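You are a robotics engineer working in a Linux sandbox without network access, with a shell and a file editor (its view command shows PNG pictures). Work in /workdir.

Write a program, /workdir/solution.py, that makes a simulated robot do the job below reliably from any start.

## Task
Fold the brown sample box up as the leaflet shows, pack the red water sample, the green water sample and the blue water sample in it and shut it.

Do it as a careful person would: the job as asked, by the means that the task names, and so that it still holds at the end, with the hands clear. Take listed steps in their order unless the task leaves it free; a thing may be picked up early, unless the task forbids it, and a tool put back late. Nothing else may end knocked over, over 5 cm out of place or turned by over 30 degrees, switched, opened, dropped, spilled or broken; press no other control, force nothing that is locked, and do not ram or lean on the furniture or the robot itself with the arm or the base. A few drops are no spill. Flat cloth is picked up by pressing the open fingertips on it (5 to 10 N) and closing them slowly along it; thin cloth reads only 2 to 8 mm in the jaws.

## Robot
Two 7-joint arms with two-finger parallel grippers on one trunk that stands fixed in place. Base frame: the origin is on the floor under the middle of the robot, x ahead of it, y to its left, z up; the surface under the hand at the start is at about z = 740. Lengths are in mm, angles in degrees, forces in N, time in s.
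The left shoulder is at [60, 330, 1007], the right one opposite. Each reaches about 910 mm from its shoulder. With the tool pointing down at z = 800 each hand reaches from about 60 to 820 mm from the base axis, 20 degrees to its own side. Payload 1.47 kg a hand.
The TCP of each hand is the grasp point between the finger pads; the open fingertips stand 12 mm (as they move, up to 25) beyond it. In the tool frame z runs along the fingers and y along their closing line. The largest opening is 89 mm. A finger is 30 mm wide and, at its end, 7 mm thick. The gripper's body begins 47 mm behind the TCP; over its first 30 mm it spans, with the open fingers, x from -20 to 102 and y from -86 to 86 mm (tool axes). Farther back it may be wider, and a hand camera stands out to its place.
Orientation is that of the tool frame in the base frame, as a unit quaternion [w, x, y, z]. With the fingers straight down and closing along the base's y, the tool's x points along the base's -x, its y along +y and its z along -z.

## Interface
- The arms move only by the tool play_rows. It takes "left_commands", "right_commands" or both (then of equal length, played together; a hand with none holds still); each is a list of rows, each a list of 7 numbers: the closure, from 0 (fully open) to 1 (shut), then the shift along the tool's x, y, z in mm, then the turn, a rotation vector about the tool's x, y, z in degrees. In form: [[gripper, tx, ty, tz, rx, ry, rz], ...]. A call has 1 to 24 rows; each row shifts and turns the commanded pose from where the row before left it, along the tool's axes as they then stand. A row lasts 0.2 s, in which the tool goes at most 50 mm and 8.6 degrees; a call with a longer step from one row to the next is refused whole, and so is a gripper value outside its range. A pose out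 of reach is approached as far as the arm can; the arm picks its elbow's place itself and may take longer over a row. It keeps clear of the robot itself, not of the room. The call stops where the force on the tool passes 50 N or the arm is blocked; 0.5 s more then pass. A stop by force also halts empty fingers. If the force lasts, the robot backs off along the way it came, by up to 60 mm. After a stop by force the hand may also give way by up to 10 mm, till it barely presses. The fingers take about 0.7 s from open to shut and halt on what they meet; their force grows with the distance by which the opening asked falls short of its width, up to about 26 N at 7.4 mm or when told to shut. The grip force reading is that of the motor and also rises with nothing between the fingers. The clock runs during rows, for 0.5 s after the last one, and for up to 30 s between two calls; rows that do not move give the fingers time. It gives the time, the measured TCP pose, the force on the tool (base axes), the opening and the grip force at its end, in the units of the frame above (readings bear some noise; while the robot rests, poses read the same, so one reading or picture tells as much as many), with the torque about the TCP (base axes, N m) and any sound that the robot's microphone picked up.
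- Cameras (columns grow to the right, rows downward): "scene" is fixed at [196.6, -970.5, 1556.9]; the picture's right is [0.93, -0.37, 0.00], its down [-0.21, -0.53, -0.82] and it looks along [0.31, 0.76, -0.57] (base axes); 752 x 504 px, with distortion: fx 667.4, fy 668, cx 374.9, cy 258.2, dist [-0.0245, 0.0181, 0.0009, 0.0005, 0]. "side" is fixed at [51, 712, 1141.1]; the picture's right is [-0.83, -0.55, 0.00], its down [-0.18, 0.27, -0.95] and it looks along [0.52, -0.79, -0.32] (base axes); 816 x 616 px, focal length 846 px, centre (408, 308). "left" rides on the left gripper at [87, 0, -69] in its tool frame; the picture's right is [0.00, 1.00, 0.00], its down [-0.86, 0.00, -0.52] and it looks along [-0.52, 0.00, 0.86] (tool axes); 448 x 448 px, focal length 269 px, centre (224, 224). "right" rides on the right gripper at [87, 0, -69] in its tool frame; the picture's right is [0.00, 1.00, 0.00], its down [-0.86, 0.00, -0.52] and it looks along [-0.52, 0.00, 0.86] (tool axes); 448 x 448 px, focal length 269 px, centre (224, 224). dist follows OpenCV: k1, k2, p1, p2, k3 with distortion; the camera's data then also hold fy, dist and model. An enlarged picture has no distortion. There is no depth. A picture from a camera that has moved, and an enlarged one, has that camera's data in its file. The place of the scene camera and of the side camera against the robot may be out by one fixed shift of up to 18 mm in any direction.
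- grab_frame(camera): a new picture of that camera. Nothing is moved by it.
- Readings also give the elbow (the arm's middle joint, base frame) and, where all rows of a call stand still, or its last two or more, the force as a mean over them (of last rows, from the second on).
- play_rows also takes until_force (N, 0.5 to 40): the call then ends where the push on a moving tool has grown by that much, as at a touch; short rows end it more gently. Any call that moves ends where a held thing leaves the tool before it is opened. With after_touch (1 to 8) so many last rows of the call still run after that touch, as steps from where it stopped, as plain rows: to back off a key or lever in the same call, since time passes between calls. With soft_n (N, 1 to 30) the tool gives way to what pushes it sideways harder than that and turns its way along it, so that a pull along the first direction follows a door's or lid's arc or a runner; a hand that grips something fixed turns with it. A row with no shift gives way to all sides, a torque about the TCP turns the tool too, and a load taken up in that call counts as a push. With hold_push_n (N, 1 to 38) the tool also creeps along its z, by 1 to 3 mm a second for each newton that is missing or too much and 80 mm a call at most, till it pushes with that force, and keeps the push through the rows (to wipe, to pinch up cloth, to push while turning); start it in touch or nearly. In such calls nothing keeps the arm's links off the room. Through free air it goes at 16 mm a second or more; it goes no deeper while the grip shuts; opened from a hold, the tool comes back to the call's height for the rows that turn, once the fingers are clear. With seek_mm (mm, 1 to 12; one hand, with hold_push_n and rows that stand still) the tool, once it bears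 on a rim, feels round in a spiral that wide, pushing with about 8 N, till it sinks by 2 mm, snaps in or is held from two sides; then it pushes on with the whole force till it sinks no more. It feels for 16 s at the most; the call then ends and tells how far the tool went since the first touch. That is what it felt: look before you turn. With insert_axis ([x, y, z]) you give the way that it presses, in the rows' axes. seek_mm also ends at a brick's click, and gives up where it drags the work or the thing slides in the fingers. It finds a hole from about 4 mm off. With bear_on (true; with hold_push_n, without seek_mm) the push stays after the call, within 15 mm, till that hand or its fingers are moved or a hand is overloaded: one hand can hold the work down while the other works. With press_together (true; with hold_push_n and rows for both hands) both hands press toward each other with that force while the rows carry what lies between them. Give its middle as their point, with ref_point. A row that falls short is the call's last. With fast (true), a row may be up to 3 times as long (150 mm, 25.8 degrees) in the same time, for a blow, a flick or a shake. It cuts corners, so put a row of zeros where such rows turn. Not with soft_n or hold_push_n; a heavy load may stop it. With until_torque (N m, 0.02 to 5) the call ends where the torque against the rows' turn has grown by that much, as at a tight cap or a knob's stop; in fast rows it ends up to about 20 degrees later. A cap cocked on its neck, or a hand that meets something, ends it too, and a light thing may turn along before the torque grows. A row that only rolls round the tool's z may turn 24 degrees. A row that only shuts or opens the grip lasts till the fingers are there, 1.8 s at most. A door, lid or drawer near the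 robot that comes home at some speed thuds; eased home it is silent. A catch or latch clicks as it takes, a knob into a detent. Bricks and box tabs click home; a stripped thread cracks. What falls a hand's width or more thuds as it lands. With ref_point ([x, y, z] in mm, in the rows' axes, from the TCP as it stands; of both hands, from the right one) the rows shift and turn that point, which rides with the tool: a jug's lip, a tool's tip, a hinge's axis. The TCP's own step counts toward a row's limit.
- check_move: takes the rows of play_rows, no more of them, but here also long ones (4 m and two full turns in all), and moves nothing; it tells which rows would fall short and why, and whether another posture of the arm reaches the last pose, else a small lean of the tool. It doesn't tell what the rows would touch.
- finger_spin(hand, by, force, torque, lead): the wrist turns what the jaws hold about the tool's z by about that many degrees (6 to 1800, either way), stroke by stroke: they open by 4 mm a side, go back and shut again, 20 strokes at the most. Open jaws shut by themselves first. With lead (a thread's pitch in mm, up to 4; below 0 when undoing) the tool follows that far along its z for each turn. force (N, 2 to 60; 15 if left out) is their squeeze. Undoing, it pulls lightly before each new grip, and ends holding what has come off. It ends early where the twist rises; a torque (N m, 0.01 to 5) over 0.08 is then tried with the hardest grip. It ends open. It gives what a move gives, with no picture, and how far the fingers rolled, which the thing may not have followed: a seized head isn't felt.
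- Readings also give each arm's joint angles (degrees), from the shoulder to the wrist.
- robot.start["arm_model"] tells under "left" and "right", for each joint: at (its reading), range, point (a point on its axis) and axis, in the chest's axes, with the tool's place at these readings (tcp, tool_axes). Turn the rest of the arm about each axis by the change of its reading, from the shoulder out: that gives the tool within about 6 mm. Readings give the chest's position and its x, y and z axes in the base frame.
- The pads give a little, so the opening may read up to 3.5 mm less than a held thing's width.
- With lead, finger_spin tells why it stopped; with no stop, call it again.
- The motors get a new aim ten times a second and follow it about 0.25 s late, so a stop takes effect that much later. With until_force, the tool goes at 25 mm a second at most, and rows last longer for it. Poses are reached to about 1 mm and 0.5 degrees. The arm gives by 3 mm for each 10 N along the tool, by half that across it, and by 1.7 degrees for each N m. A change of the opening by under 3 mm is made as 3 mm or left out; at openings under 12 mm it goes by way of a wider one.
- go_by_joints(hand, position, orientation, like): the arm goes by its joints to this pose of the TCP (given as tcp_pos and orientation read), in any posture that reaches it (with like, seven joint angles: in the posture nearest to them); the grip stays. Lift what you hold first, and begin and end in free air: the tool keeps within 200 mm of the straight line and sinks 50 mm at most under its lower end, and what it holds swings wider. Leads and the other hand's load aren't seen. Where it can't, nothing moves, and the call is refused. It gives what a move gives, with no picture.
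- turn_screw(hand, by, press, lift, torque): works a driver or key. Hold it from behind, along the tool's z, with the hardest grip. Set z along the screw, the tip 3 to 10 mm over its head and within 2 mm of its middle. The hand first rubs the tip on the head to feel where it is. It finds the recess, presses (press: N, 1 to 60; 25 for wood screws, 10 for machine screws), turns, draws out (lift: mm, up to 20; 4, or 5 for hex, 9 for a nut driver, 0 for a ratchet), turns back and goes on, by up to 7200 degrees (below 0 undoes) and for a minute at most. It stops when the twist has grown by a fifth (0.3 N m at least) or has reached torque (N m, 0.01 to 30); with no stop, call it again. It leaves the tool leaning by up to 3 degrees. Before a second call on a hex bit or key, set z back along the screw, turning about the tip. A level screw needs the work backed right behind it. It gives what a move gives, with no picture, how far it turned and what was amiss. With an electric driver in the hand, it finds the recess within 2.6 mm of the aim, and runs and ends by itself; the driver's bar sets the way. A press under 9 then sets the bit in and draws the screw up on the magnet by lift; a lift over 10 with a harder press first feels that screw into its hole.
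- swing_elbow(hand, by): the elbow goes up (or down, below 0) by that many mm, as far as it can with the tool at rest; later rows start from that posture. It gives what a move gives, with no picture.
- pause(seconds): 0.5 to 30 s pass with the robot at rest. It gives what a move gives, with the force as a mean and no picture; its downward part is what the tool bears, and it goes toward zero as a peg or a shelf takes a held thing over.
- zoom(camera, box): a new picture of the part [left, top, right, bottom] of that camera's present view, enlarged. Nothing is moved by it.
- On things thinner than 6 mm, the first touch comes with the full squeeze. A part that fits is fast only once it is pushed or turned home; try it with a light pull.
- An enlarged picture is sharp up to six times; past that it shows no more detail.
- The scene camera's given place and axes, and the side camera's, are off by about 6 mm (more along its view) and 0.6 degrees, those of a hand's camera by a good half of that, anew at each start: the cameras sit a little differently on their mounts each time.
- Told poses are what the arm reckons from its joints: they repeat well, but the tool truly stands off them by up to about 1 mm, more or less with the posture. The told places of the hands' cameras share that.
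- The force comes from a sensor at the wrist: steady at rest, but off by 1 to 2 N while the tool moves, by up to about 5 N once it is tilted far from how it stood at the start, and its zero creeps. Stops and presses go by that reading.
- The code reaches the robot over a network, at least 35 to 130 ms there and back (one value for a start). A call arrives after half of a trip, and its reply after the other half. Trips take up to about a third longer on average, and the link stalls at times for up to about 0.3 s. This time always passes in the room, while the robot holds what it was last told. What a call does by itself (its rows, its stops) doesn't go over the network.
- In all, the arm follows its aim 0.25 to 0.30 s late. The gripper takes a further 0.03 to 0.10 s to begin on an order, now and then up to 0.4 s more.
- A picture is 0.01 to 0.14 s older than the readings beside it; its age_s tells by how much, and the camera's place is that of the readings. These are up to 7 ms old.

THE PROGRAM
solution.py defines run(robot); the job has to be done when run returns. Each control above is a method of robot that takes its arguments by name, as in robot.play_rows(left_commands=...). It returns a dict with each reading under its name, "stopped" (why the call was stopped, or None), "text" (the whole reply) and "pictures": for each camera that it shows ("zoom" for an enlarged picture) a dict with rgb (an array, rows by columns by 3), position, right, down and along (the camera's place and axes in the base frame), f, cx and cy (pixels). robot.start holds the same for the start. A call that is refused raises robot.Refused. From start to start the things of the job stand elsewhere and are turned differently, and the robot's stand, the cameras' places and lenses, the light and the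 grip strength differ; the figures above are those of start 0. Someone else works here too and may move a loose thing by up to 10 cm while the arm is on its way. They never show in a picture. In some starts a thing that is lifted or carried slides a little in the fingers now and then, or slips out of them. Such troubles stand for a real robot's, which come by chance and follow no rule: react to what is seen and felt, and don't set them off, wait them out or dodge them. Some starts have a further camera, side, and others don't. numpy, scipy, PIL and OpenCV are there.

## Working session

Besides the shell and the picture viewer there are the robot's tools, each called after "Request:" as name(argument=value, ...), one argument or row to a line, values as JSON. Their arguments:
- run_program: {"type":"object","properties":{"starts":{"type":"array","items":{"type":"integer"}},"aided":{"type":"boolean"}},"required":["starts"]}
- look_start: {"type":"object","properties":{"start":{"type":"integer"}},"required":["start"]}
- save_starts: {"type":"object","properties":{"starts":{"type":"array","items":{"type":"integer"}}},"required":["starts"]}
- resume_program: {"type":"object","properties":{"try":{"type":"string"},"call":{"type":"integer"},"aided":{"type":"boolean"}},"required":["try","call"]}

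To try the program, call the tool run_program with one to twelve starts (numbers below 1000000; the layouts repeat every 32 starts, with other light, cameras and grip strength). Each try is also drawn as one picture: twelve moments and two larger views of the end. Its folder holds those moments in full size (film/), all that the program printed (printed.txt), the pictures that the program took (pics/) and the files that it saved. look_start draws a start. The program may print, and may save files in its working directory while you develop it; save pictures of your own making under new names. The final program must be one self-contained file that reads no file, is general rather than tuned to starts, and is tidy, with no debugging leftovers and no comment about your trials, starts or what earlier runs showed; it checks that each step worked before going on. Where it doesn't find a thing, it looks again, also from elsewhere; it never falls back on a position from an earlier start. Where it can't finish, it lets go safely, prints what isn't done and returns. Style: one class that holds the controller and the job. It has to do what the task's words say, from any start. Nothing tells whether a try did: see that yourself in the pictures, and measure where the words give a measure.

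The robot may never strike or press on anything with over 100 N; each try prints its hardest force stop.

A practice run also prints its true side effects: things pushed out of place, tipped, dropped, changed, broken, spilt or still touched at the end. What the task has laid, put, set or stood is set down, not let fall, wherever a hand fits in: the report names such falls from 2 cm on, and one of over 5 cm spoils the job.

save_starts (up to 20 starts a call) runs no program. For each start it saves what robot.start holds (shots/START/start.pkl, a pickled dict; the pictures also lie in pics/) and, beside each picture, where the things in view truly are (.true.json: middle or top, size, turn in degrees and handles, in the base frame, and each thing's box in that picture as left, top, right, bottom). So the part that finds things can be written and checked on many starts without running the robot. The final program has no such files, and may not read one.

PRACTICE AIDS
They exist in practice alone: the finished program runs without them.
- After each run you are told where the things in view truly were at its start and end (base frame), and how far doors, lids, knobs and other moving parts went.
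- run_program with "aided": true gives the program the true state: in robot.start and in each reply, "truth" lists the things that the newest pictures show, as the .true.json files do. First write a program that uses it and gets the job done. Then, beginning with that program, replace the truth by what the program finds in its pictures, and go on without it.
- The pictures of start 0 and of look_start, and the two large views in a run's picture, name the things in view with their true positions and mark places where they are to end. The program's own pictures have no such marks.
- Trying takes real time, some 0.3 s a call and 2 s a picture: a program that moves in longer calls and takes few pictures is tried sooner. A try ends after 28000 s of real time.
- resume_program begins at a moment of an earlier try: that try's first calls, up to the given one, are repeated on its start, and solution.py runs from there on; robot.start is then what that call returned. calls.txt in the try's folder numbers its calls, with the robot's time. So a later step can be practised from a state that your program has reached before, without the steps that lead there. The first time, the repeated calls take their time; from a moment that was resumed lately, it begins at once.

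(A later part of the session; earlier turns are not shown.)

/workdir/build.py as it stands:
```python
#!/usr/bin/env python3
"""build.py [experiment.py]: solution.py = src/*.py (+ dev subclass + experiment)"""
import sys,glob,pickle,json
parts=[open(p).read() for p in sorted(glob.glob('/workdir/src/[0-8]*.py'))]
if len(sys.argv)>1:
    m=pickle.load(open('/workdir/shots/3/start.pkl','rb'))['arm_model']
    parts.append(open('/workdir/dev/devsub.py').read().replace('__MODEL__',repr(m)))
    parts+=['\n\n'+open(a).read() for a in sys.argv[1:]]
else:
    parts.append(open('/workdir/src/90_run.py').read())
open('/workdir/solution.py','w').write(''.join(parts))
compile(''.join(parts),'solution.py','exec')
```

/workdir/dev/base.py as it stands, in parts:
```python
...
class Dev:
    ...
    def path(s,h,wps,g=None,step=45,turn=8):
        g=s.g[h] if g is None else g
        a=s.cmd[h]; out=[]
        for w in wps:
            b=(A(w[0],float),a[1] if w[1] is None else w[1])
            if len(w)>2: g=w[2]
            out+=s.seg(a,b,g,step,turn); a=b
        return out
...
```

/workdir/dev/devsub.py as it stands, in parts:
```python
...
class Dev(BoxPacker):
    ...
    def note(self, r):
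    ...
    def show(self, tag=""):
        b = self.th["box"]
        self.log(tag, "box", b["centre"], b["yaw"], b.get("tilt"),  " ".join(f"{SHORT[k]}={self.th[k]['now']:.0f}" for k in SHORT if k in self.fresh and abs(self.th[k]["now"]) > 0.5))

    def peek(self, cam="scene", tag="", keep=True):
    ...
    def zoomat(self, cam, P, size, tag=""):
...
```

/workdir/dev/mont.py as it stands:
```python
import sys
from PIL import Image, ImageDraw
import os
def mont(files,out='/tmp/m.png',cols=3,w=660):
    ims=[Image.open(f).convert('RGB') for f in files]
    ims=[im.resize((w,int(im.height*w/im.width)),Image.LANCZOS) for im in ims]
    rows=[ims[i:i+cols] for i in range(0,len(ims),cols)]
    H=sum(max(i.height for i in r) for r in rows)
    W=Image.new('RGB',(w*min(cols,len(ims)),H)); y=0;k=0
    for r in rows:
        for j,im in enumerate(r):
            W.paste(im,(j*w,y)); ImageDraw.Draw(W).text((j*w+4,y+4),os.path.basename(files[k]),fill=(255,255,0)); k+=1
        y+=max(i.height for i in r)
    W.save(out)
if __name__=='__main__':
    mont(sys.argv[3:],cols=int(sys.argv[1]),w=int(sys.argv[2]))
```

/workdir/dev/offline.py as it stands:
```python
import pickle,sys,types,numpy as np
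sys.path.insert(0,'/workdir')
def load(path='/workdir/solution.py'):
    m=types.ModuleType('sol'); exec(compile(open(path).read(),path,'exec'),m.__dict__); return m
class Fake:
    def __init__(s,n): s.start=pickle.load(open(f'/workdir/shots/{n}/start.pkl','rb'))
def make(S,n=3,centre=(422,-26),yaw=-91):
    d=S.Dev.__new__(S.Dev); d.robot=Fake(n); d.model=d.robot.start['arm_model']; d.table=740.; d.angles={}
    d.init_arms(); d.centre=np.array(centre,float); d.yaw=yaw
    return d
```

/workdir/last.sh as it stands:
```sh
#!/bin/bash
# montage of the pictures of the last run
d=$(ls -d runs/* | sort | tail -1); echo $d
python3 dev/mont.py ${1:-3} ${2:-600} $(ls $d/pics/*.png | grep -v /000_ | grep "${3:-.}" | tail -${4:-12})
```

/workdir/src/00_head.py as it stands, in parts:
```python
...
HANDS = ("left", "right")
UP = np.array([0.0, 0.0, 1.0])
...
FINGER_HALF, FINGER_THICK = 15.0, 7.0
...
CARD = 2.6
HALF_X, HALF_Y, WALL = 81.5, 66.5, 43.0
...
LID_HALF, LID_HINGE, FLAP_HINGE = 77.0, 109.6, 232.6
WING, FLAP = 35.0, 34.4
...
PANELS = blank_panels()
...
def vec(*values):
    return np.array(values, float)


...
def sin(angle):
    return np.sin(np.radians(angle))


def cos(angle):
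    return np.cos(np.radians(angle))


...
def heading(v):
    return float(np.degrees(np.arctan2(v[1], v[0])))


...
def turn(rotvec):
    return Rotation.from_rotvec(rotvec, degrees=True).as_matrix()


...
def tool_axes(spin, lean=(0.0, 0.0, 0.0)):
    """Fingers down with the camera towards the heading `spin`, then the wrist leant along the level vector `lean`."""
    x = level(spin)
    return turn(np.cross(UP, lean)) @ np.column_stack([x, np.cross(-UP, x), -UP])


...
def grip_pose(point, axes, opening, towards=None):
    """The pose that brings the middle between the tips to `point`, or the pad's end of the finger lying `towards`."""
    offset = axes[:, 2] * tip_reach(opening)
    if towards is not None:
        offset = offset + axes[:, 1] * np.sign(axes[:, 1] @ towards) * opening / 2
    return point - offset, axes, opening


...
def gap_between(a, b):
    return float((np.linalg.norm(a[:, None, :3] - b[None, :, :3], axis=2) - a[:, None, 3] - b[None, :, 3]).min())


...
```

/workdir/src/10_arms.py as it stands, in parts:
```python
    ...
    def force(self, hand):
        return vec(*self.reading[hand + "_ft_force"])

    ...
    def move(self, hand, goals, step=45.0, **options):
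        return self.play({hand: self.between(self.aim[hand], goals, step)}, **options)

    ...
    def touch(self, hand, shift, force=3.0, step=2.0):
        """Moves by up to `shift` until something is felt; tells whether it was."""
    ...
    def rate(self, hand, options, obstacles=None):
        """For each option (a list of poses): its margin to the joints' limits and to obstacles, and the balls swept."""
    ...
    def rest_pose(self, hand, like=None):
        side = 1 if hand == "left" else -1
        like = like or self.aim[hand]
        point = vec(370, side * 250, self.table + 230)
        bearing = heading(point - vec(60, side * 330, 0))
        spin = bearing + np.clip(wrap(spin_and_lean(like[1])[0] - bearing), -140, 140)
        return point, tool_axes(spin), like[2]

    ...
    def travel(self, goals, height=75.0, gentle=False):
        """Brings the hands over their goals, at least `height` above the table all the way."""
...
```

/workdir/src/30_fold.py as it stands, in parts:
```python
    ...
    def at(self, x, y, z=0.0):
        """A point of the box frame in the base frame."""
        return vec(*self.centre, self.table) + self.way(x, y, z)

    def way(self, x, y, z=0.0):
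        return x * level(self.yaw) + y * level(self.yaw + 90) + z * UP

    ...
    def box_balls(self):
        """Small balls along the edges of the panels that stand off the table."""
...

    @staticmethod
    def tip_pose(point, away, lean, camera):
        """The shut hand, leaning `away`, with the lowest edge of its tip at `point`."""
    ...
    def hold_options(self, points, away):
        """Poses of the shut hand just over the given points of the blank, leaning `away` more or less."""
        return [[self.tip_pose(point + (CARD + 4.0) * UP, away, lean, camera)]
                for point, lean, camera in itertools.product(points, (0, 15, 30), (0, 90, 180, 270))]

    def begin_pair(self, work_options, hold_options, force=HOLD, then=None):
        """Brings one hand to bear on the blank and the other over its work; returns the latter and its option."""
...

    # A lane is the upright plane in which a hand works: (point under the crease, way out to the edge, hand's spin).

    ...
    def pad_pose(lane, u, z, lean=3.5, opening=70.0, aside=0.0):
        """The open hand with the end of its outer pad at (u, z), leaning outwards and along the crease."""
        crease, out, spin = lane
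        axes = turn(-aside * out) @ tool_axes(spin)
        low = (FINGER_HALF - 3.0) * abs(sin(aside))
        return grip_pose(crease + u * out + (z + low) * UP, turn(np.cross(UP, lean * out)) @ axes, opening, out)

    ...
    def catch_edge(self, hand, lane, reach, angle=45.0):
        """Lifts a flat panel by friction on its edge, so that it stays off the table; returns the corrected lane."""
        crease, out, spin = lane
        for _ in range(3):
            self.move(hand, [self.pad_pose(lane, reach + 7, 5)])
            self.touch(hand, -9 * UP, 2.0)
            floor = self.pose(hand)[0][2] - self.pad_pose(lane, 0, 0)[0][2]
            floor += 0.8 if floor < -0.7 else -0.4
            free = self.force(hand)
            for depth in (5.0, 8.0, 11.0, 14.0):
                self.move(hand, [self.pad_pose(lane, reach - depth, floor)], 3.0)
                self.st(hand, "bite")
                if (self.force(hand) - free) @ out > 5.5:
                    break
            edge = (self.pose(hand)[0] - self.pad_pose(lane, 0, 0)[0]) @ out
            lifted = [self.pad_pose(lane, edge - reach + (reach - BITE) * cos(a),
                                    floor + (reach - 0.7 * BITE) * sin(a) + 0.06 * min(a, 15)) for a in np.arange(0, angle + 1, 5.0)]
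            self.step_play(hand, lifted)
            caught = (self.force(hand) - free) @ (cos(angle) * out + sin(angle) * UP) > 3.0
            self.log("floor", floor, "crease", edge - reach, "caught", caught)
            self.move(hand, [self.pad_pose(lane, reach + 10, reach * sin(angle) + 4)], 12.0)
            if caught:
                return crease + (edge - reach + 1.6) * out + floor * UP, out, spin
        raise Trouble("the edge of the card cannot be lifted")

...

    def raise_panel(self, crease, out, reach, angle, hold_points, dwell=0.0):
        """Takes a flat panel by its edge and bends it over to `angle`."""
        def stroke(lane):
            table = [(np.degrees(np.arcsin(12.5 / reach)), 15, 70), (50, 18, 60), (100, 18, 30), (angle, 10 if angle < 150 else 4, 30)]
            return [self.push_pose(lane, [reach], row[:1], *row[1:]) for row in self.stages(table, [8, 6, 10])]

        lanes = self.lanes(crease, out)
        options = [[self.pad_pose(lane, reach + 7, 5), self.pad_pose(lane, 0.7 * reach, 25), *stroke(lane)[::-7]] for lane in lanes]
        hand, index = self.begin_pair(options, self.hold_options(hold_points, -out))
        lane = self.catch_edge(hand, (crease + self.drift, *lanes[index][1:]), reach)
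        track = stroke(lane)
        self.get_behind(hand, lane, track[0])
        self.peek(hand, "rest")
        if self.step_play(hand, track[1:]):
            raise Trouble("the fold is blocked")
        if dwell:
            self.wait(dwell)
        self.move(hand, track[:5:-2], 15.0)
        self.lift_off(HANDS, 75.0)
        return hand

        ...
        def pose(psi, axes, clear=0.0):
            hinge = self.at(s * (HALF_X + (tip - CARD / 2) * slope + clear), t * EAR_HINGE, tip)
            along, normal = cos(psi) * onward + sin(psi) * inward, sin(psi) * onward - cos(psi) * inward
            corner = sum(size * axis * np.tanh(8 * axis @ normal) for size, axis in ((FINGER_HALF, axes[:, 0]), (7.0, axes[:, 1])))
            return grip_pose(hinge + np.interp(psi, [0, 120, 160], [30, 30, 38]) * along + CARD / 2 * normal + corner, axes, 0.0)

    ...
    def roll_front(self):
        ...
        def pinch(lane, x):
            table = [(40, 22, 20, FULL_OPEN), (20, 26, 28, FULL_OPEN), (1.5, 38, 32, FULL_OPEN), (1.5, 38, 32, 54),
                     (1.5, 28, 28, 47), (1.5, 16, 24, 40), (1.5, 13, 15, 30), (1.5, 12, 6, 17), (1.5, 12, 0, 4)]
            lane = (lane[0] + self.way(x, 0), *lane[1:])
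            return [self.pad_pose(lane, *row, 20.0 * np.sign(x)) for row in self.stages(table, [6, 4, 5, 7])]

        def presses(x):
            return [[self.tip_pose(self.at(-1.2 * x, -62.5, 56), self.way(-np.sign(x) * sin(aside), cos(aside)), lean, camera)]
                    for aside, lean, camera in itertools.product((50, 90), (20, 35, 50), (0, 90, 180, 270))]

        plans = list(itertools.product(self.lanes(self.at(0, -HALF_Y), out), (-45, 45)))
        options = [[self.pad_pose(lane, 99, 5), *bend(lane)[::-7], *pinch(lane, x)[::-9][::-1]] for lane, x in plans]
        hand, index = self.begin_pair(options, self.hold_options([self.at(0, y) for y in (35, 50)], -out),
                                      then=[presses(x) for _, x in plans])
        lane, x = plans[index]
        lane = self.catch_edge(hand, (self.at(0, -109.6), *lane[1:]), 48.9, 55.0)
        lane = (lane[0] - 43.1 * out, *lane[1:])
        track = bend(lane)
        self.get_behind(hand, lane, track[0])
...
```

View /tmp/m.png

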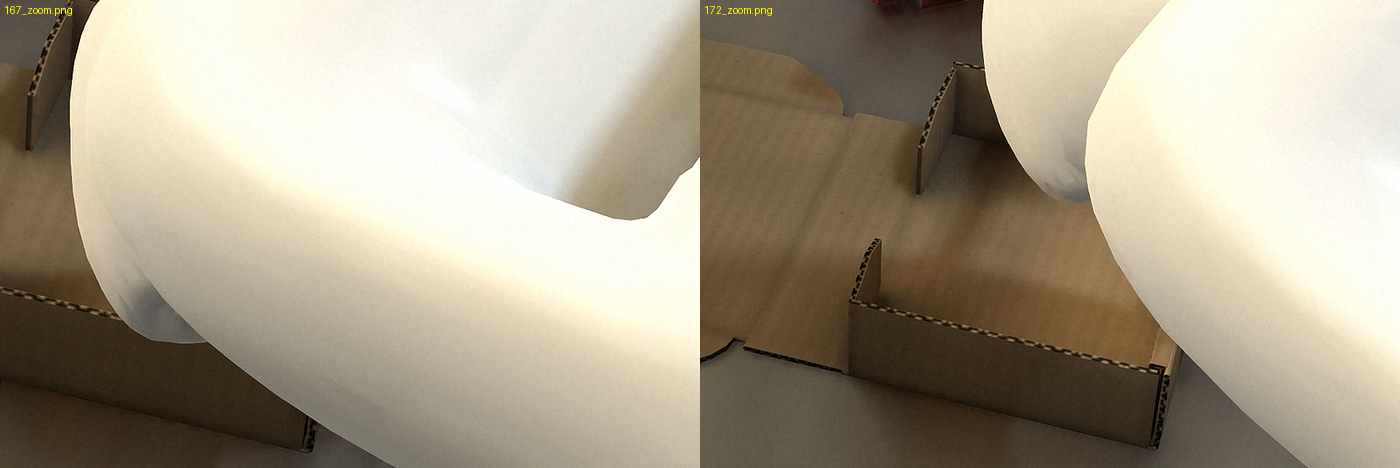

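```bash
cd /workdir
python3 - <<'EOF'
s=open('/workdir/src/30_fold.py').read()
a=s.index('    # A lane is'); b=s.index('    @staticmethod\n    def stages')
s=s[:a]+'''    # A lane is the upright plane in which a hand works: (point under the crease, way out to the edge, hand's axes).

    @staticmethod
    def lanes(crease, out, asides=(0.0, -20.0, 20.0)):
        """The hand may have its camera to either side and may lean along the crease."""
        return [(crease, out, turn(-aside * out) @ tool_axes(heading(out) + camera)) for aside in asides for camera in (90, 270)]

    @staticmethod
    def pad_pose(lane, u, z, lean=3.5, opening=70.0):
        """The open hand, leaning outwards, with the lower end of its outer pad at (u, z)."""
        crease, out, axes = lane
        tilt = turn(np.cross(UP, lean * out))
        low = (FINGER_HALF - 3.0) * abs(axes[2, 0]) * (tilt @ UP)
        return grip_pose(crease + u * out + z * UP + low, tilt @ axes, opening, out)

    def push_pose(self, lane, lengths, angles, lean, opening, inset=10.0):
        """The outer pad behind a row of panels at the given angles, its tip `inset` short of the free edge."""
        def along(angle):
            return vec(cos(angle), sin(angle))

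        slopes = np.cumsum(angles)
        face = max(slopes[-1], 90.0 - lean)
        edge = CARD / 2 * (along(90) + along(slopes[-1] - 90)) + sum(n * along(a) for n, a in zip(lengths, slopes))
        normal = along(face - 90)
        clear = -min(normal @ (across * along(-lean) + up * along(90 - lean)) for across, up in ((0, 1.4), (2, 0), (7, 0)))
        snug = np.interp(slopes[-1], [40, 70], [2.0, 0.0]) * along(slopes[-1])
        return self.pad_pose(lane, *(edge - snug - inset * along(face) + clear * normal), lean, opening)

'''+s[b:]
s=s.replace("crease, out, spin = lane\n        for _ in range(3):","crease, out, axes = lane\n        for _ in range(3):").replace("floor * UP, out, spin","floor * UP, out, axes")
s=s.replace('''            lane = (lane[0] + self.way(x, 0), *lane[1:])
            return [self.pad_pose(lane, *row, 20.0 * np.sign(x))''','''            lane = (lane[0] + self.way(x, 0), out, turn(-20.0 * np.sign(x) * out) @ lane[2])
            return [self.pad_pose(lane, *row)''')
s=s.replace("self.lanes(self.at(0, -HALF_Y), out), (-45, 45)","self.lanes(self.at(0, -HALF_Y), out, [0.0]), (-45, 45)")
s=s.replace("def raise_panel(self, crease, out, reach, angle, hold_points, dwell=0.0):","def raise_panel(self, crease, out, reach, angle, hold_points, dwell=0.0, asides=(0.0, -20.0, 20.0)):").replace("lanes = self.lanes(crease, out)\n","lanes = self.lanes(crease, out, asides)\n")
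s+='''
    def fold_wing(self, s, angle=165.0, **o):
        hand = self.raise_panel(self.at(s * LID_HALF, 186), self.way(s, 0), WING, angle,
                                [self.at(-s * x, 186) for x in (60, 45, 30)], **o)
        self.angles["right wing" if s > 0 else "left wing"] = 85.0
        return hand

    def fold_flap(self, angle=165.0, **o):
        hand = self.raise_panel(self.at(0, FLAP_HINGE), self.way(0, 1), FLAP, angle, [self.at(0, y) for y in (90, 110, 130)], **o)
        self.angles["flap"] = 85.0
        return hand
'''
open('/workdir/src/30_fold.py','w').write(s)
EOF
cat > exp/e1.py <<'EOF'
def run(robot):
    d = Dev(robot)
    d.angles.update({k: 90 for k in PANELS if "side" in k or "ear" in k or k in ("front wall", "wall top", "inner wall")})
    d.show()
    d.peek(d.fold_wing(1, asides=(20, -20)), "free", keep=False)
    d.peek(d.fold_wing(-1, asides=(20, -20)), "free", keep=False)
    d.peek(d.fold_flap(asides=(25, -25)), "free", keep=False)
    d.travel({h: d.rest_pose(h) for h in HANDS})
    d.zoomat("scene", d.at(0, 80, 20), 450)
EOF
python3 build.py exp/e1.py
cat > /tmp/t.py <<'EOF'
import sys,time; sys.path.insert(0,'/workdir/dev')
from offline import *
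S=load(); d=make(S,centre=(428,-22))
d.angles={k: 90 for k in S.PANELS if "side" in k or "ear" in k or k in ("front wall", "wall top", "inner wall")}
class E(Exception): pass
def bp(work,hold,force=0,then=None):
    for w,h in (S.HANDS,S.HANDS[::-1]):
        W=d.rate(w,work); H=d.rate(h,hold,d.box_balls())
        print(w,[(round(W[i][0]),round(max(min(m,S.gap_between(W[i][1],b)) for m,b in H))) for i in range(len(work))])
    raise E
d.begin_pair=bp
for f in (lambda:d.fold_wing(1),lambda:d.fold_wing(-1),lambda:d.fold_flap(asides=(0,25,-25))):
    try: f()
    except E: print()
EOF
python3 /tmp/t.py; tail -2 runs/031_start3/calls.txt
```

```text
left [(-36, -90), (-36, -90), (31, -74), (31, -74), (-99, -68), (-99, -68)]
right [(78, 39), (-10, 39), (61, 44), (-10, 44), (16, 44), (-2, 44)]

left [(-2, 39), (74, 39), (-6, 44), (-6, 44), (-10, 44), (66, 44)]
right [(-9, -69), (-9, -69), (-76, -79), (-76, -79), (53, -80), (60, -80)]

left [(-49, 44), (-49, 44), (-1, 50), (-1, 50), (-98, -15), (-98, -15)]
right [(-29, 45), (-29, 45), (-76, -23), (-76, -23), (19, 50), (19, 50)]

142 225.3 s grab_frame
143 225.3 s zoom
```

Request:
resume_program(
  try="runs/031_start3",
  call=142,
  aided=true,
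)

```text
start 3: the program crashed; ended at 259 s after 23 calls; force stops 0; side effects: sample box lid is still touched; picture: runs/032_start3/film.png
truly, at the start (base frame, mm): brown sample box middle [411.0, -29.0, 741.0], turned -90.0 degrees; red water sample middle [525.0, -215.0, 754.0], turned 37.0 degrees; brown sample box inside top [412.0, -29.0, 743.0], turned -90.0 degrees; green water sample middle [722.0, -172.0, 754.0], turned 161.0 degrees; blue water sample middle [650.0, 210.0, 754.0], turned 4.0 degrees; brown sample box right side middle [411.0, -132.0, 741.0], turned to 0.0 degrees (shut 90.0, open 0.0); brown sample box right back ear middle [498.0, -132.0, 741.0], turned to 0.0 degrees (shut 90.0, open 0.0); brown sample box right front ear middle [320.0, -132.0, 741.0], turned to -0.0 degrees (shut 90.0, open 0.0); brown sample box left side middle [411.0, 74.0, 741.0], turned to 0.0 degrees (shut 90.0, open 0.0); brown sample box left front ear middle [320.0, 74.0, 741.0], turned to -0.0 degrees (shut 90.0, open 0.0); brown sample box right lid wing middle [585.0, -122.0, 741.0], turned to 0.0 degrees (shut 90.0, open 0.0); brown sample box left back ear middle [498.0, 74.0, 741.0], turned to 0.0 degrees (shut 90.0, open 0.0); brown sample box front wall middle [322.0, -29.0, 741.0], turned to -0.0 degrees (shut 90.0, open 0.0); brown sample box back wall middle [499.0, -29.0, 741.0], turned to -0.0 degrees (shut 90.0, open 0.0); brown sample box wall top middle [298.0, -29.0, 741.0], turned to -0.0 degrees (shut 90.0, open 0.0); brown sample box inner wall middle [273.0, -29.0, 741.0], turned to -0.0 degrees (shut 90.0, open 0.0)
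truly, at the end (base frame, mm): brown sample box middle [431.0, -23.0, 742.0], turned -91.0 degrees; red water sample middle [525.0, -215.0, 754.0], turned 37.0 degrees; brown sample box inside top [433.0, -23.0, 743.0], turned -91.0 degrees; green water sample middle [722.0, -172.0, 754.0], turned 161.0 degrees; blue water sample middle [650.0, 210.0, 754.0], turned 4.0 degrees; brown sample box left lid wing middle [606.0, 67.0, 741.0], turned to 0.5 degrees (shut 90.0, open 0.0); brown sample box right lid wing middle [604.0, -119.0, 741.0], turned to -0.0 degrees (shut 90.0, open 0.0); brown sample box lid middle [602.0, -26.0, 741.0], turned to 0.1 degrees (shut 90.0, open 0.0); brown sample box lid flap middle [681.0, -27.0, 741.0], turned to 0.3 degrees (shut 90.0, open 0.0); brown sample box back wall middle [519.0, -25.0, 742.0], turned to -0.1 degrees (shut 90.0, open 0.0); brown sample box left back ear middle [496.0, 33.0, 763.0], turned to 86.4 degrees (shut 90.0, open 0.0); brown sample box right back ear middle [494.0, -82.0, 763.0], turned to 87.7 degrees (shut 90.0, open 0.0); brown sample box right side middle [430.0, -105.0, 763.0], turned to 89.2 degrees (shut 90.0, open 0.0); brown sample box left side middle [432.0, 58.0, 763.0], turned to 89.2 degrees (shut 90.0, open 0.0); brown sample box inner wall middle [371.0, -23.0, 764.0], turned to 90.2 degrees (shut 90.0, open 0.0); brown sample box wall top middle [367.0, -23.0, 785.0], turned to 88.9 degrees (shut 90.0, open 0.0)
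truly, parts that move: brown sample box right side turns from 90 (shut) to 0 (open) degrees: 0 at the start, 0 to 89.3 on the way, 89.2 at the end; brown sample box right back ear turns from 90 (shut) to 0 (open) degrees: 0 at the start, 0 to 87.7 on the way, 87.7 at the end; brown sample box right front ear turns from 90 (shut) to 0 (open) degrees: -0 at the start, -0 to 90 on the way, 89.5 at the end; brown sample box left side turns from 90 (shut) to 0 (open) degrees: 0 at the start, 0 to 89.3 on the way, 89.2 at the end; brown sample box left front ear turns from 90 (shut) to 0 (open) degrees: -0 at the start, -0 to -0 on the way, -0 at the end; brown sample box right lid wing turns from 90 (shut) to 0 (open) degrees: 0 at the start, 0 to 0.3 on the way, -0 at the end; brown sample box left back ear turns from 90 (shut) to 0 (open) degrees: 0 at the start, 0 to 86.4 on the way, 86.4 at the end; brown sample box front wall turns from 90 (shut) to 0 (open) degrees: -0 at the start, -0 to 90.7 on the way, 89.3 at the end
[225]  box [428.0, -22.0, 742.0] -91.0 0 Ls=89 Rs=89 Rf=90 Lb=86 Rb=88 A=89 B=89 C=90
[225] pair 26 right 2 left 8
[231] drift [ 1.5 -2.6 -0. ]
[237] bite r p [ 75.  179.1  24.4] e [ 1.6 -0.5  0. ] F [ 2.7 -1.5  0.3] w 70.3 70.0 g 1.2
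[238] bite r p [ 74.6 179.3  24.2] e [ 4.2 -0.4 -0.2] F [ 4.7 -1.6  0.6] w 70.7 70.0 g 2.7
[238] bite r p [ 74.4 179.6  24. ] e [ 7.  -0.1 -0.4] F [ 7.1 -2.5  1.2] w 71.8 70.0 g 4.0
[241] row99 r p [ 60.  179.5  47.6] e [-0.3 -0.2  0.3] F [ 0.1  0.  -0.2] w 70.0 70.0 g 0.0
[241] floor 0.846263082881569 crease -3.982624623087432 caught False
[246] bite r p [ 75.  180.2  24.4] e [1.6 0.6 0.1] F [ 3.5 -0.2  1.2] w 70.7 70.0 g 2.4
[247] bite r p [ 74.7 180.3  24.2] e [ 4.3  0.7 -0.1] F [ 5.6 -1.2  0.7] w 71.0 70.0 g 3.4
[250] row99 r p [ 60.5 179.9  47.2] e [-0.1  0.2 -0. ] F [ 0.2  0.  -0.4] w 70.0 70.0 g 0.0
[250] floor 0.74626308288166 crease -3.6948869990466022 caught False
[254] bite r p [ 75.4 179.   24.5] e [ 2.  -0.6  0.2] F [ 2.6 -0.2 -0.3] w 70.3 70.0 g 1.1
[255] bite r p [ 74.9 179.2  24.2] e [ 4.5 -0.4 -0.1] F [ 5.9 -0.6 -0.1] w 71.0 70.0 g 3.2
[258] row99 r p [ 61.1 179.9  47.8] e [0.3 0.2 0.6] F [-0.   0.4 -0.1] w 70.0 70.0 g 0.1
[258] floor 0.74626308288166 crease -3.475719812934326 caught False
Traceback (most recent call last):
  File "solution.py", line 795, in run
    d.peek(d.fold_wing(1, asides=(20, -20)), "free", keep=False)
           ~~~~~~~~~~~^^^^^^^^^^^^^^^^^^^^^
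  File "solution.py", line 686, in fold_wing
    hand = self.raise_panel(self.at(s * LID_HALF, 186), self.way(s, 0), WING, angle,
  File "solution.py", line 579, in raise_panel
    lane = self.catch_edge(hand, (crease + self.drift, *lanes[index][1:]), reach)
  File "solution.py", line 562, in catch_edge
    raise Trouble("the edge of the card cannot be lifted")
<run_path>.Trouble: the edge of the card cannot be lifted
```

```bash
cd /workdir; cat $(ls -d runs/* | tail -1)/printed.txt | cut -c1-170 | head -14; ./last.sh 1 800 zoom 1
```

```text
[225]  box [428.0, -22.0, 742.0] -91.0 0 Ls=89 Rs=89 Rf=90 Lb=86 Rb=88 A=89 B=89 C=90
[225] pair 26 right 2 left 8
[231] drift [ 1.5 -2.6 -0. ]
[237] bite r p [ 75.  179.1  24.4] e [ 1.6 -0.5  0. ] F [ 2.7 -1.5  0.3] w 70.3 70.0 g 1.2
[238] bite r p [ 74.6 179.3  24.2] e [ 4.2 -0.4 -0.2] F [ 4.7 -1.6  0.6] w 70.7 70.0 g 2.7
[238] bite r p [ 74.4 179.6  24. ] e [ 7.  -0.1 -0.4] F [ 7.1 -2.5  1.2] w 71.8 70.0 g 4.0
[241] row99 r p [ 60.  179.5  47.6] e [-0.3 -0.2  0.3] F [ 0.1  0.  -0.2] w 70.0 70.0 g 0.0
[241] floor 0.846263082881569 crease -3.982624623087432 caught False
[246] bite r p [ 75.  180.2  24.4] e [1.6 0.6 0.1] F [ 3.5 -0.2  1.2] w 70.7 70.0 g 2.4
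[247] bite r p [ 74.7 180.3  24.2] e [ 4.3  0.7 -0.1] F [ 5.6 -1.2  0.7] w 71.0 70.0 g 3.4
[250] row99 r p [ 60.5 179.9  47.2] e [-0.1  0.2 -0. ] F [ 0.2  0.  -0.4] w 70.0 70.0 g 0.0
[250] floor 0.74626308288166 crease -3.6948869990466022 caught False
[254] bite r p [ 75.4 179.   24.5] e [ 2.  -0.6  0.2] F [ 2.6 -0.2 -0.3] w 70.3 70.0 g 1.1
[255] bite r p [ 74.9 179.2  24.2] e [ 4.5 -0.4 -0.1] F [ 5.9 -0.6 -0.1] w 71.0 70.0 g 3.2
runs/032_start3Traceback (most recent call last):
    fh = fp.fileno()
         ^^^^^^^^^
AttributeError: '_idat' object has no attribute 'fileno'

During handling of the above exception, another exception occurred:

Traceback (most recent call last):
  File "/workdir/dev/mont.py", line 16, in <module>
    mont(sys.argv[3:],cols=int(sys.argv[1]),w=int(sys.argv[2]))
    ~~~~^^^^^^^^^^^^^^^^^^^^^^^^^^^^^^^^^^^^^^^^^^^^^^^^^^^^^^^
  File "/workdir/dev/mont.py", line 14, in mont
    W.save(out)
    ~~~~~~^^^^^
ValueError: cannot write empty image
```

View /tmp/m.png

```bash
cd /workdir
cat > exp/catch.py <<'EOF'
def run(robot):
    d = Dev(robot)
    d.show()
    seed = int(abs(robot.start["pictures"]["scene"]["position"][0]) * 100)
    rng = np.random.default_rng(seed)
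    s = 1
    crease, out, reach = d.at(s * LID_HALF, 186), d.way(s, 0), WING
    lanes = d.lanes(crease, out, [0.0])
    options = [[d.pad_pose(l, reach + 7, 5), d.pad_pose(l, reach + 7, 5, 25)] for l in lanes]
    hand, index = d.begin_pair(options, d.hold_options([d.at(-s * x, 186) for x in (60, 45)], -out))
    d.peek(hand, "held", keep=False)
    crease = d.at(s * LID_HALF, 186)
    conds = [(3.5, 0, -.4, 7, 70), (3.5, 0, -1.6, 7, 70), (2.2, 0, -.4, 7, 88), (8, 0, -.4, 7, 70), (15, 0, -.4, 7, 70), (25, 0, -.4, 7, 70), (3.5, 0, -.4, 14, 70),
             (3.5, 0, -.4, 3.5, 70), (3.5, -20, -1.6, 7, 70), (12, -20, -.4, 7, 70), (3.5, -8, -.4, 7, 70), (8, 0, -1.6, 12, 70)]
    for k in rng.permutation(len(conds)):
        lean, aside, dz, F, w = conds[k]
        lane = d.lanes(crease, out, [aside])[index]
        P = lambda u, z: d.pad_pose(lane, u, z, lean, w)
        d.move(hand, [P(reach + 5, 12), P(reach + 5, 3.5 + 7 * sin(lean))])
        d.touch(hand, -7 * UP, 2.0)
        floor = d.pose(hand)[0][2] - P(0, 0)[0][2]
        free = d.force(hand)
        u = reach - 0.6 * F
        d.move(hand, [P(u, floor + dz)], 3.0)
        f = (d.force(hand) - free) @ out
        if f < F - 1.5:
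            u -= 0.8 * (F - f)
            d.move(hand, [P(u, floor + dz)], 3.0)
        f1 = d.force(hand) - free
        at = d.pose(hand)[0] - P(0, 0)[0]
        d.move(hand, [P(u, floor + 6)], 2.0)
        f2 = d.force(hand) - free
        d.note(robot.grab_frame(camera=hand))
        ang = d.th.get("right lid wing", {}).get("now")
        print("RES", k, conds[k], "floor %.1f edge %.1f z %.1f F %.1f %.1f -> %.1f %.1f" % (floor, at @ out - reach, at[2] - floor, f1 @ out, f1[2], f2 @ out, f2[2]), ang, "right lid wing" in d.fresh)
        d.move(hand, [P(reach + 6, floor + 9)], 8.0)
EOF
python3 build.py exp/catch.py
```

```text
(no output)
```

Request:
run_program(
  starts=[3,35,67],
  aided=true,
)

```text
start 3: the program ran to its end; ended at 96 s after 88 calls; force stops 0; side effects: sample box lid is still touched; picture: runs/033_start3/film.png
truly, at the start (base frame, mm): brown sample box middle [411.0, -29.0, 741.0], turned -90.0 degrees; red water sample middle [525.0, -215.0, 754.0], turned 37.0 degrees; brown sample box inside top [412.0, -29.0, 743.0], turned -90.0 degrees; green water sample middle [722.0, -172.0, 754.0], turned 161.0 degrees; blue water sample middle [650.0, 210.0, 754.0], turned 4.0 degrees; brown sample box right side middle [411.0, -132.0, 741.0], turned to 0.0 degrees (shut 90.0, open 0.0); brown sample box right back ear middle [498.0, -132.0, 741.0], turned to 0.0 degrees (shut 90.0, open 0.0); brown sample box right front ear middle [320.0, -132.0, 741.0], turned to -0.0 degrees (shut 90.0, open 0.0); brown sample box left side middle [411.0, 74.0, 741.0], turned to 0.0 degrees (shut 90.0, open 0.0); brown sample box left front ear middle [320.0, 74.0, 741.0], turned to -0.0 degrees (shut 90.0, open 0.0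); brown sample box right lid wing middle [585.0, -122.0, 741.0], turned to 0.0 degrees (shut 90.0, open 0.0); brown sample box left back ear middle [498.0, 74.0, 741.0], turned to 0.0 degrees (shut 90.0, open 0.0); brown sample box front wall middle [322.0, -29.0, 741.0], turned to -0.0 degrees (shut 90.0, open 0.0); brown sample box back wall middle [499.0, -29.0, 741.0], turned to -0.0 degrees (shut 90.0, open 0.0); brown sample box wall top middle [298.0, -29.0, 741.0], turned to -0.0 degrees (shut 90.0, open 0.0); brown sample box inner wall middle [273.0, -29.0, 741.0], turned to -0.0 degrees (shut 90.0, open 0.0)
truly, at the end (base frame, mm): brown sample box middle [417.0, -29.0, 742.0], turned -90.0 degrees; red water sample middle [525.0, -215.0, 754.0], turned 37.0 degrees; brown sample box inside top [418.0, -29.0, 743.0], turned -90.0 degrees; green water sample middle [722.0, -172.0, 754.0], turned 161.0 degrees; blue water sample middle [650.0, 210.0, 754.0], turned 4.0 degrees; brown sample box right lid wing middle [590.0, -122.0, 742.0], turned to 0.4 degrees (shut 90.0, open 0.0); brown sample box left lid wing middle [591.0, 64.0, 742.0], turned to 0.5 degrees (shut 90.0, open 0.0); brown sample box lid middle [588.0, -29.0, 741.0], turned to 0.1 degrees (shut 90.0, open 0.0); brown sample box lid flap middle [666.0, -30.0, 741.0], turned to 0.3 degrees (shut 90.0, open 0.0); brown sample box right back ear middle [504.0, -132.0, 742.0], turned to -0.0 degrees (shut 90.0, open 0.0); brown sample box left back ear middle [505.0, 74.0, 742.0], turned to 0.0 degrees (shut 90.0, open 0.0); brown sample box back wall middle [505.0, -29.0, 742.0], turned to -0.1 degrees (shut 90.0, open 0.0); brown sample box right side middle [416.0, -132.0, 742.0],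 turned to -0.0 degrees (shut 90.0, open 0.0); brown sample box left side middle [417.0, 75.0, 742.0], turned to 0.0 degrees (shut 90.0, open 0.0); brown sample box right front ear middle [326.0, -131.0, 742.0], turned to -0.0 degrees (shut 90.0, open 0.0); brown sample box left front ear middle [327.0, 75.0, 742.0], turned to 0.0 degrees (shut 90.0, open 0.0)
truly, parts that move: brown sample box right side turns from 90 (shut) to 0 (open) degrees: 0 at the start, 0 to 0 on the way, -0 at the end; brown sample box right back ear turns from 90 (shut) to 0 (open) degrees: 0 at the start, 0 to 0 on the way, -0 at the end; brown sample box right front ear turns from 90 (shut) to 0 (open) degrees: -0 at the start, -0 to -0 on the way, -0 at the end; brown sample box left side turns from 90 (shut) to 0 (open) degrees: 0 at the start, 0 to 0 on the way, 0 at the end; brown sample box left front ear turns from 90 (shut) to 0 (open) degrees: -0 at the start, -0 to -0 on the way, 0 at the end; brown sample box right lid wing turns from 90 (shut) to 0 (open) degrees: 0 at the start, -0.1 to 9.5 on the way, 0.4 at the end; brown sample box left back ear turns from 90 (shut) to 0 (open) degrees: 0 at the start, 0 to 0 on the way, 0 at the end; brown sample box front wall turns from 90 (shut) to 0 (open) degrees: -0 at the start, -0 to -0 on the way, -0 at the end
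[0]  box [411.0, -29.0, 741.0] -90.0 0 
[0] pair 26 right 0 left 10
[6] drift [ 3.2 -1.5 -0. ]
[7] held box [414.0, -30.0, 742.0] -90.0 0 
RES 3 (8, 0, -0.4, 7, 70) floor 0.7 edge -1.8 z -0.7 F 6.0 0.2 -> 6.0 -1.9 7.1 True
RES 8 (3.5, -20, -1.6, 7, 70) floor 1.3 edge -1.6 z -0.8 F 5.8 1.5 -> 5.6 -2.0 9.5 True
RES 11 (8, 0, -1.6, 12, 70) floor 0.5 edge -2.5 z -1.0 F 10.0 2.3 -> 10.0 -1.2 7.7 True
RES 1 (3.5, 0, -1.6, 7, 70) floor 0.4 edge -1.6 z -0.7 F 6.8 1.9 -> 5.0 -1.7 7.9 True
RES 7 (3.5, 0, -0.4, 3.5, 70) floor 0.4 edge -1.2 z -0.3 F 2.3 1.1 -> 0.5 0.0 1.0 True
RES 0 (3.5, 0, -0.4, 7, 70) floor 0.1 edge -1.6 z -0.6 F 6.4 -0.3 -> 6.4 -2.4 8.0 True
RES 4 (15, 0, -0.4, 7, 70) floor 1.1 edge -1.9 z 0.0 F 5.8 2.8 -> 5.8 -1.2 6.1 True
RES 5 (25, 0, -0.4, 7, 70) floor 2.5 edge -6.7 z 2.2 F 2.3 3.0 -> -0.2 -1.1 -0.0 True
RES 6 (3.5, 0, -0.4, 14, 70) floor 0.4 edge -2.5 z -1.3 F 12.4 1.0 -> 11.1 -1.1 8.7 True
RES 9 (12, -20, -0.4, 7, 70) floor 2.1 edge -2.5 z -0.6 F 5.8 2.3 -> 4.5 -2.0 8.2 True
RES 10 (3.5, -8, -0.4, 7, 70) floor 0.8 edge -2.2 z -1.1 F 6.7 0.4 -> 5.5 -1.6 7.3 True
RES 2 (2.2, 0, -0.4, 7, 88) floor 0.3 edge -1.8 z -1.0 F 6.2 1.0 -> 5.9 -1.7 7.3 True

start 35: the program ran to its end; ended at 94 s after 84 calls; force stops 0; side effects: sample box lid is still touched; picture: runs/033_start35/film.png
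truly, at the start (base frame, mm): brown sample box middle [411.0, -29.0, 741.0], turned -90.0 degrees; red water sample middle [525.0, -215.0, 754.0], turned 37.0 degrees; brown sample box inside top [412.0, -29.0, 743.0], turned -90.0 degrees; green water sample middle [722.0, -172.0, 754.0], turned 161.0 degrees; blue water sample middle [650.0, 210.0, 754.0], turned 4.0 degrees; brown sample box right lid wing middle [585.0, -122.0, 741.0], turned to 0.0 degrees (shut 90.0, open 0.0); brown sample box right back ear middle [498.0, -132.0, 741.0], turned to 0.0 degrees (shut 90.0, open 0.0); brown sample box left side middle [411.0, 74.0, 741.0], turned to 0.0 degrees (shut 90.0, open 0.0); brown sample box left front ear middle [320.0, 74.0, 741.0], turned to -0.0 degrees (shut 90.0, open 0.0); brown sample box right side middle [411.0, -132.0, 741.0], turned to 0.0 degrees (shut 90.0, open 0.0); brown sample box left back ear middle [498.0, 74.0, 741.0], turned to 0.0 degrees (shut 90.0, open 0.0); brown sample box lid middle [582.0, -29.0, 741.0], turned to -0.0 degrees (shut 90.0, open 0.0); brown sample box lid flap middle [660.0, -29.0, 741.0], turned to 0.0 degrees (shut 90.0, open 0.0); brown sample box front wall middle [322.0, -29.0, 741.0], turned to -0.0 degrees (shut 90.0, open 0.0); brown sample box back wall middle [499.0, -29.0, 741.0], turned to -0.0 degrees (shut 90.0, open 0.0); brown sample box wall top middle [298.0, -29.0, 741.0], turned to -0.0 degrees (shut 90.0, open 0.0)
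truly, at the end (base frame, mm): brown sample box middle [417.0, -30.0, 742.0], turned -90.0 degrees; red water sample middle [525.0, -215.0, 754.0], turned 37.0 degrees; brown sample box inside top [419.0, -30.0, 743.0], turned -90.0 degrees; green water sample middle [722.0, -172.0, 754.0], turned 161.0 degrees; blue water sample middle [650.0, 210.0, 754.0], turned 4.0 degrees; brown sample box right lid wing middle [591.0, -123.0, 742.0], turned to 0.2 degrees (shut 90.0, open 0.0); brown sample box left lid wing middle [591.0, 63.0, 741.0], turned to 0.5 degrees (shut 90.0, open 0.0); brown sample box lid middle [588.0, -30.0, 741.0], turned to 0.1 degrees (shut 90.0, open 0.0); brown sample box lid flap middle [667.0, -30.0, 741.0], turned to 0.3 degrees (shut 90.0, open 0.0); brown sample box right back ear middle [505.0, -133.0, 742.0], turned to -0.0 degrees (shut 90.0, open 0.0); brown sample box left back ear middle [504.0, 73.0, 742.0], turned to 0.0 degrees (shut 90.0, open 0.0); brown sample box back wall middle [505.0, -30.0, 742.0], turned to -0.1 degrees (shut 90.0, open 0.0); brown sample box right side middle [417.0, -133.0, 742.0], turned to -0.0 degrees (shut 90.0, open 0.0); brown sample box left side middle [417.0, 73.0, 742.0], turned to 0.0 degrees (shut 90.0, open 0.0); brown sample box right front ear middle [327.0, -133.0, 742.0], turned to 0.0 degrees (shut 90.0, open 0.0); brown sample box left front ear middle [326.0, 73.0, 742.0], turned to 0.0 degrees (shut 90.0, open 0.0)
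truly, parts that move: brown sample box right lid wing turns from 90 (shut) to 0 (open) degrees: 0 at the start, -0.1 to 7.7 on the way, 0.2 at the end; brown sample box right back ear turns from 90 (shut) to 0 (open) degrees: 0 at the start, 0 to 0 on the way, -0 at the end; brown sample box left side turns from 90 (shut) to 0 (open) degrees: 0 at the start, 0 to 0 on the way, 0 at the end; brown sample box left front ear turns from 90 (shut) to 0 (open) degrees: -0 at the start, -0 to -0 on the way, 0 at the end; brown sample box right side turns from 90 (shut) to 0 (open) degrees: 0 at the start, 0 to 0 on the way, -0 at the end; brown sample box left back ear turns from 90 (shut) to 0 (open) degrees: 0 at the start, 0 to 0 on the way, 0 at the end; brown sample box lid turns from 90 (shut) to 0 (open) degrees: -0 at the start, -0 to 0.1 on the way, 0.1 at the end; brown sample box lid flap turns from 90 (shut) to 0 (open) degrees: 0 at the start, 0 to 0.3 on the way, 0.3 at the end
[0]  box [411.0, -29.0, 741.0] -90.0 0 
[0] pair 26 right 0 left 10
[6] drift [ 2.9 -1.3 -0. ]
[8] held box [414.0, -30.0, 742.0] -90.0 0 
RES 0 (3.5, 0, -0.4, 7, 70) floor 0.4 edge 0.1 z -0.4 F 5.8 0.8 -> 5.3 -2.6 6.7 True
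RES 7 (3.5, 0, -0.4, 3.5, 70) floor 0.9 edge 0.2 z -0.9 F 4.0 0.2 -> 0.5 -0.8 0.6 True
RES 5 (25, 0, -0.4, 7, 70) floor 2.0 edge -6.5 z 2.2 F 2.3 4.4 -> 0.1 -0.1 -0.0 True
RES 2 (2.2, 0, -0.4, 7, 88) floor 0.8 edge 0.4 z -1.1 F 6.0 -0.1 -> 6.0 -2.0 6.5 True
RES 11 (8, 0, -1.6, 12, 70) floor 0.8 edge -1.1 z -1.1 F 10.8 4.6 -> 9.7 -1.2 7.3 True
RES 4 (15, 0, -0.4, 7, 70) floor 1.8 edge -0.8 z -0.8 F 6.1 0.9 -> 5.4 -1.9 7.1 True
RES 1 (3.5, 0, -1.6, 7, 70) floor 1.1 edge -0.1 z -1.2 F 5.7 3.2 -> 4.0 -1.6 7.1 True
RES 3 (8, 0, -0.4, 7, 70) floor 1.0 edge -0.5 z -0.7 F 6.6 1.6 -> 6.0 -1.2 7.6 True
RES 10 (3.5, -8, -0.4, 7, 70) floor 1.0 edge -0.4 z -0.9 F 6.5 1.5 -> 5.6 -2.0 7.7 True
RES 9 (12, -20, -0.4, 7, 70) floor 2.3 edge -0.4 z -0.5 F 5.8 2.2 -> 3.7 -1.5 5.7 True
RES 8 (3.5, -20, -1.6, 7, 70) floor 2.0 edge -0.5 z -1.3 F 6.5 3.4 -> 5.8 -1.6 6.7 True
RES 6 (3.5, 0, -0.4, 14, 70) floor 0.5 edge -1.2 z -1.2 F 12.1 2.5 -> 11.1 -1.7 7.0 True

start 67: the program ran to its end; ended at 99 s after 88 calls; force stops 0; side effects: sample box lid is still touched; picture: runs/033_start67/film.png
truly, at the start (base frame, mm): brown sample box middle [411.0, -29.0, 741.0], turned -90.0 degrees; red water sample middle [525.0, -215.0, 754.0], turned 37.0 degrees; brown sample box inside top [412.0, -29.0, 743.0], turned -90.0 degrees; green water sample middle [722.0, -172.0, 754.0], turned 161.0 degrees; blue water sample middle [650.0, 210.0, 754.0], turned 4.0 degrees; brown sample box left back ear middle [498.0, 74.0, 741.0], turned to 0.0 degrees (shut 90.0, open 0.0); brown sample box left side middle [411.0, 74.0, 741.0], turned to 0.0 degrees (shut 90.0, open 0.0); brown sample box right back ear middle [498.0, -132.0, 741.0], turned to 0.0 degrees (shut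 90.0, open 0.0); brown sample box right side middle [411.0, -132.0, 741.0], turned to 0.0 degrees (shut 90.0, open 0.0); brown sample box left lid wing middle [585.0, 64.0, 741.0], turned to 0.0 degrees (shut 90.0, open 0.0); brown sample box left front ear middle [320.0, 74.0, 741.0], turned to -0.0 degrees (shut 90.0, open 0.0); brown sample box back wall middle [499.0, -29.0, 741.0], turned to -0.0 degrees (shut 90.0, open 0.0); brown sample box right lid wing middle [585.0, -122.0, 741.0], turned to 0.0 degrees (shut 90.0, open 0.0); brown sample box right front ear middle [320.0, -132.0, 741.0], turned to -0.0 degrees (shut 90.0, open 0.0); brown sample box lid middle [582.0, -29.0, 741.0], turned to -0.0 degrees (shut 90.0, open 0.0); brown sample box front wall middle [322.0, -29.0, 741.0], turned to -0.0 degrees (shut 90.0, open 0.0)
truly, at the end (base frame, mm): brown sample box middle [417.0, -30.0, 742.0], turned -90.0 degrees; red water sample middle [525.0, -215.0, 754.0], turned 37.0 degrees; brown sample box inside top [419.0, -30.0, 743.0], turned -90.0 degrees; green water sample middle [722.0, -172.0, 754.0], turned 161.0 degrees; blue water sample middle [650.0, 210.0, 754.0], turned 4.0 degrees; brown sample box right lid wing middle [591.0, -123.0, 742.0], turned to 0.5 degrees (shut 90.0, open 0.0); brown sample box left lid wing middle [591.0, 63.0, 741.0], turned to 0.5 degrees (shut 90.0, open 0.0); brown sample box lid middle [588.0, -30.0, 741.0], turned to 0.1 degrees (shut 90.0, open 0.0); brown sample box lid flap middle [667.0, -30.0, 741.0], turned to 0.3 degrees (shut 90.0, open 0.0); brown sample box right back ear middle [505.0, -133.0, 742.0], turned to -0.0 degrees (shut 90.0, open 0.0); brown sample box left back ear middle [505.0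, 73.0, 742.0], turned to 0.0 degrees (shut 90.0, open 0.0); brown sample box back wall middle [505.0, -30.0, 742.0], turned to -0.1 degrees (shut 90.0, open 0.0); brown sample box right side middle [417.0, -133.0, 742.0], turned to 0.0 degrees (shut 90.0, open 0.0); brown sample box left side middle [417.0, 73.0, 742.0], turned to 0.0 degrees (shut 90.0, open 0.0); brown sample box right front ear middle [327.0, -133.0, 742.0], turned to -0.0 degrees (shut 90.0, open 0.0); brown sample box left front ear middle [327.0, 73.0, 742.0], turned to 0.0 degrees (shut 90.0, open 0.0)
truly, parts that move: brown sample box left back ear turns from 90 (shut) to 0 (open) degrees: 0 at the start, 0 to 0 on the way, 0 at the end; brown sample box left side turns from 90 (shut) to 0 (open) degrees: 0 at the start, 0 to 0 on the way, 0 at the end; brown sample box right back ear turns from 90 (shut) to 0 (open) degrees: 0 at the start, 0 to 0 on the way, -0 at the end; brown sample box right side turns from 90 (shut) to 0 (open) degrees: 0 at the start, 0 to 0 on the way, 0 at the end; brown sample box left lid wing turns from 90 (shut) to 0 (open) degrees: 0 at the start, 0 to 0.5 on the way, 0.5 at the end; brown sample box left front ear turns from 90 (shut) to 0 (open) degrees: -0 at the start, -0 to -0 on the way, 0 at the end; brown sample box back wall turns from 90 (shut) to 0 (open) degrees: -0 at the start, -0.1 to -0 on the way, -0.1 at the end; brown sample box right lid wing turns from 90 (shut) to 0 (open) degrees: 0 at the start, -0.1 to 7.3 on the way, 0.5 at the end
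[0]  box [411.0, -29.0, 741.0] -90.0 0 
[0] pair 26 right 0 left 10
[6] drift [ 2.7 -2.  -0. ]
[7] held box [414.0, -30.0, 742.0] -90.0 0 
RES 8 (3.5, -20, -1.6, 7, 70) floor 1.8 edge -1.3 z -1.0 F 7.1 3.8 -> 5.8 -1.2 6.0 True
RES 11 (8, 0, -1.6, 12, 70) floor 1.3 edge -1.9 z -2.0 F 11.5 5.1 -> 9.4 -0.8 7.0 True
RES 9 (12, -20, -0.4, 7, 70) floor 2.2 edge -1.5 z -0.5 F 6.7 2.2 -> 6.2 -1.5 6.7 True
RES 4 (15, 0, -0.4, 7, 70) floor 1.9 edge -1.8 z -1.0 F 7.4 1.7 -> 5.8 -1.6 5.8 True
RES 3 (8, 0, -0.4, 7, 70) floor 0.9 edge -1.4 z -0.5 F 7.3 1.4 -> 6.0 -2.7 6.5 True
RES 2 (2.2, 0, -0.4, 7, 88) floor 0.5 edge -0.6 z -1.0 F 6.6 2.8 -> 4.2 -1.8 6.7 True
RES 6 (3.5, 0, -0.4, 14, 70) floor 0.6 edge -1.7 z -1.3 F 13.2 3.7 -> 12.4 -0.6 6.1 True
RES 10 (3.5, -8, -0.4, 7, 70) floor 1.3 edge -1.7 z -1.4 F 6.4 2.4 -> 5.7 -1.6 7.3 True
RES 0 (3.5, 0, -0.4, 7, 70) floor 0.3 edge -1.5 z -0.3 F 7.0 1.7 -> 5.9 -1.7 7.0 True
RES 7 (3.5, 0, -0.4, 3.5, 70) floor 0.8 edge -0.8 z -0.6 F 3.2 0.5 -> 3.1 -1.8 0.7 True
RES 5 (25, 0, -0.4, 7, 70) floor 2.7 edge -7.1 z 2.0 F 3.1 5.7 -> -0.0 0.3 -0.0 True
RES 1 (3.5, 0, -1.6, 7, 70) floor 0.8 edge -1.6 z -1.3 F 7.0 3.8 -> 6.0 -1.6 6.6 True
```

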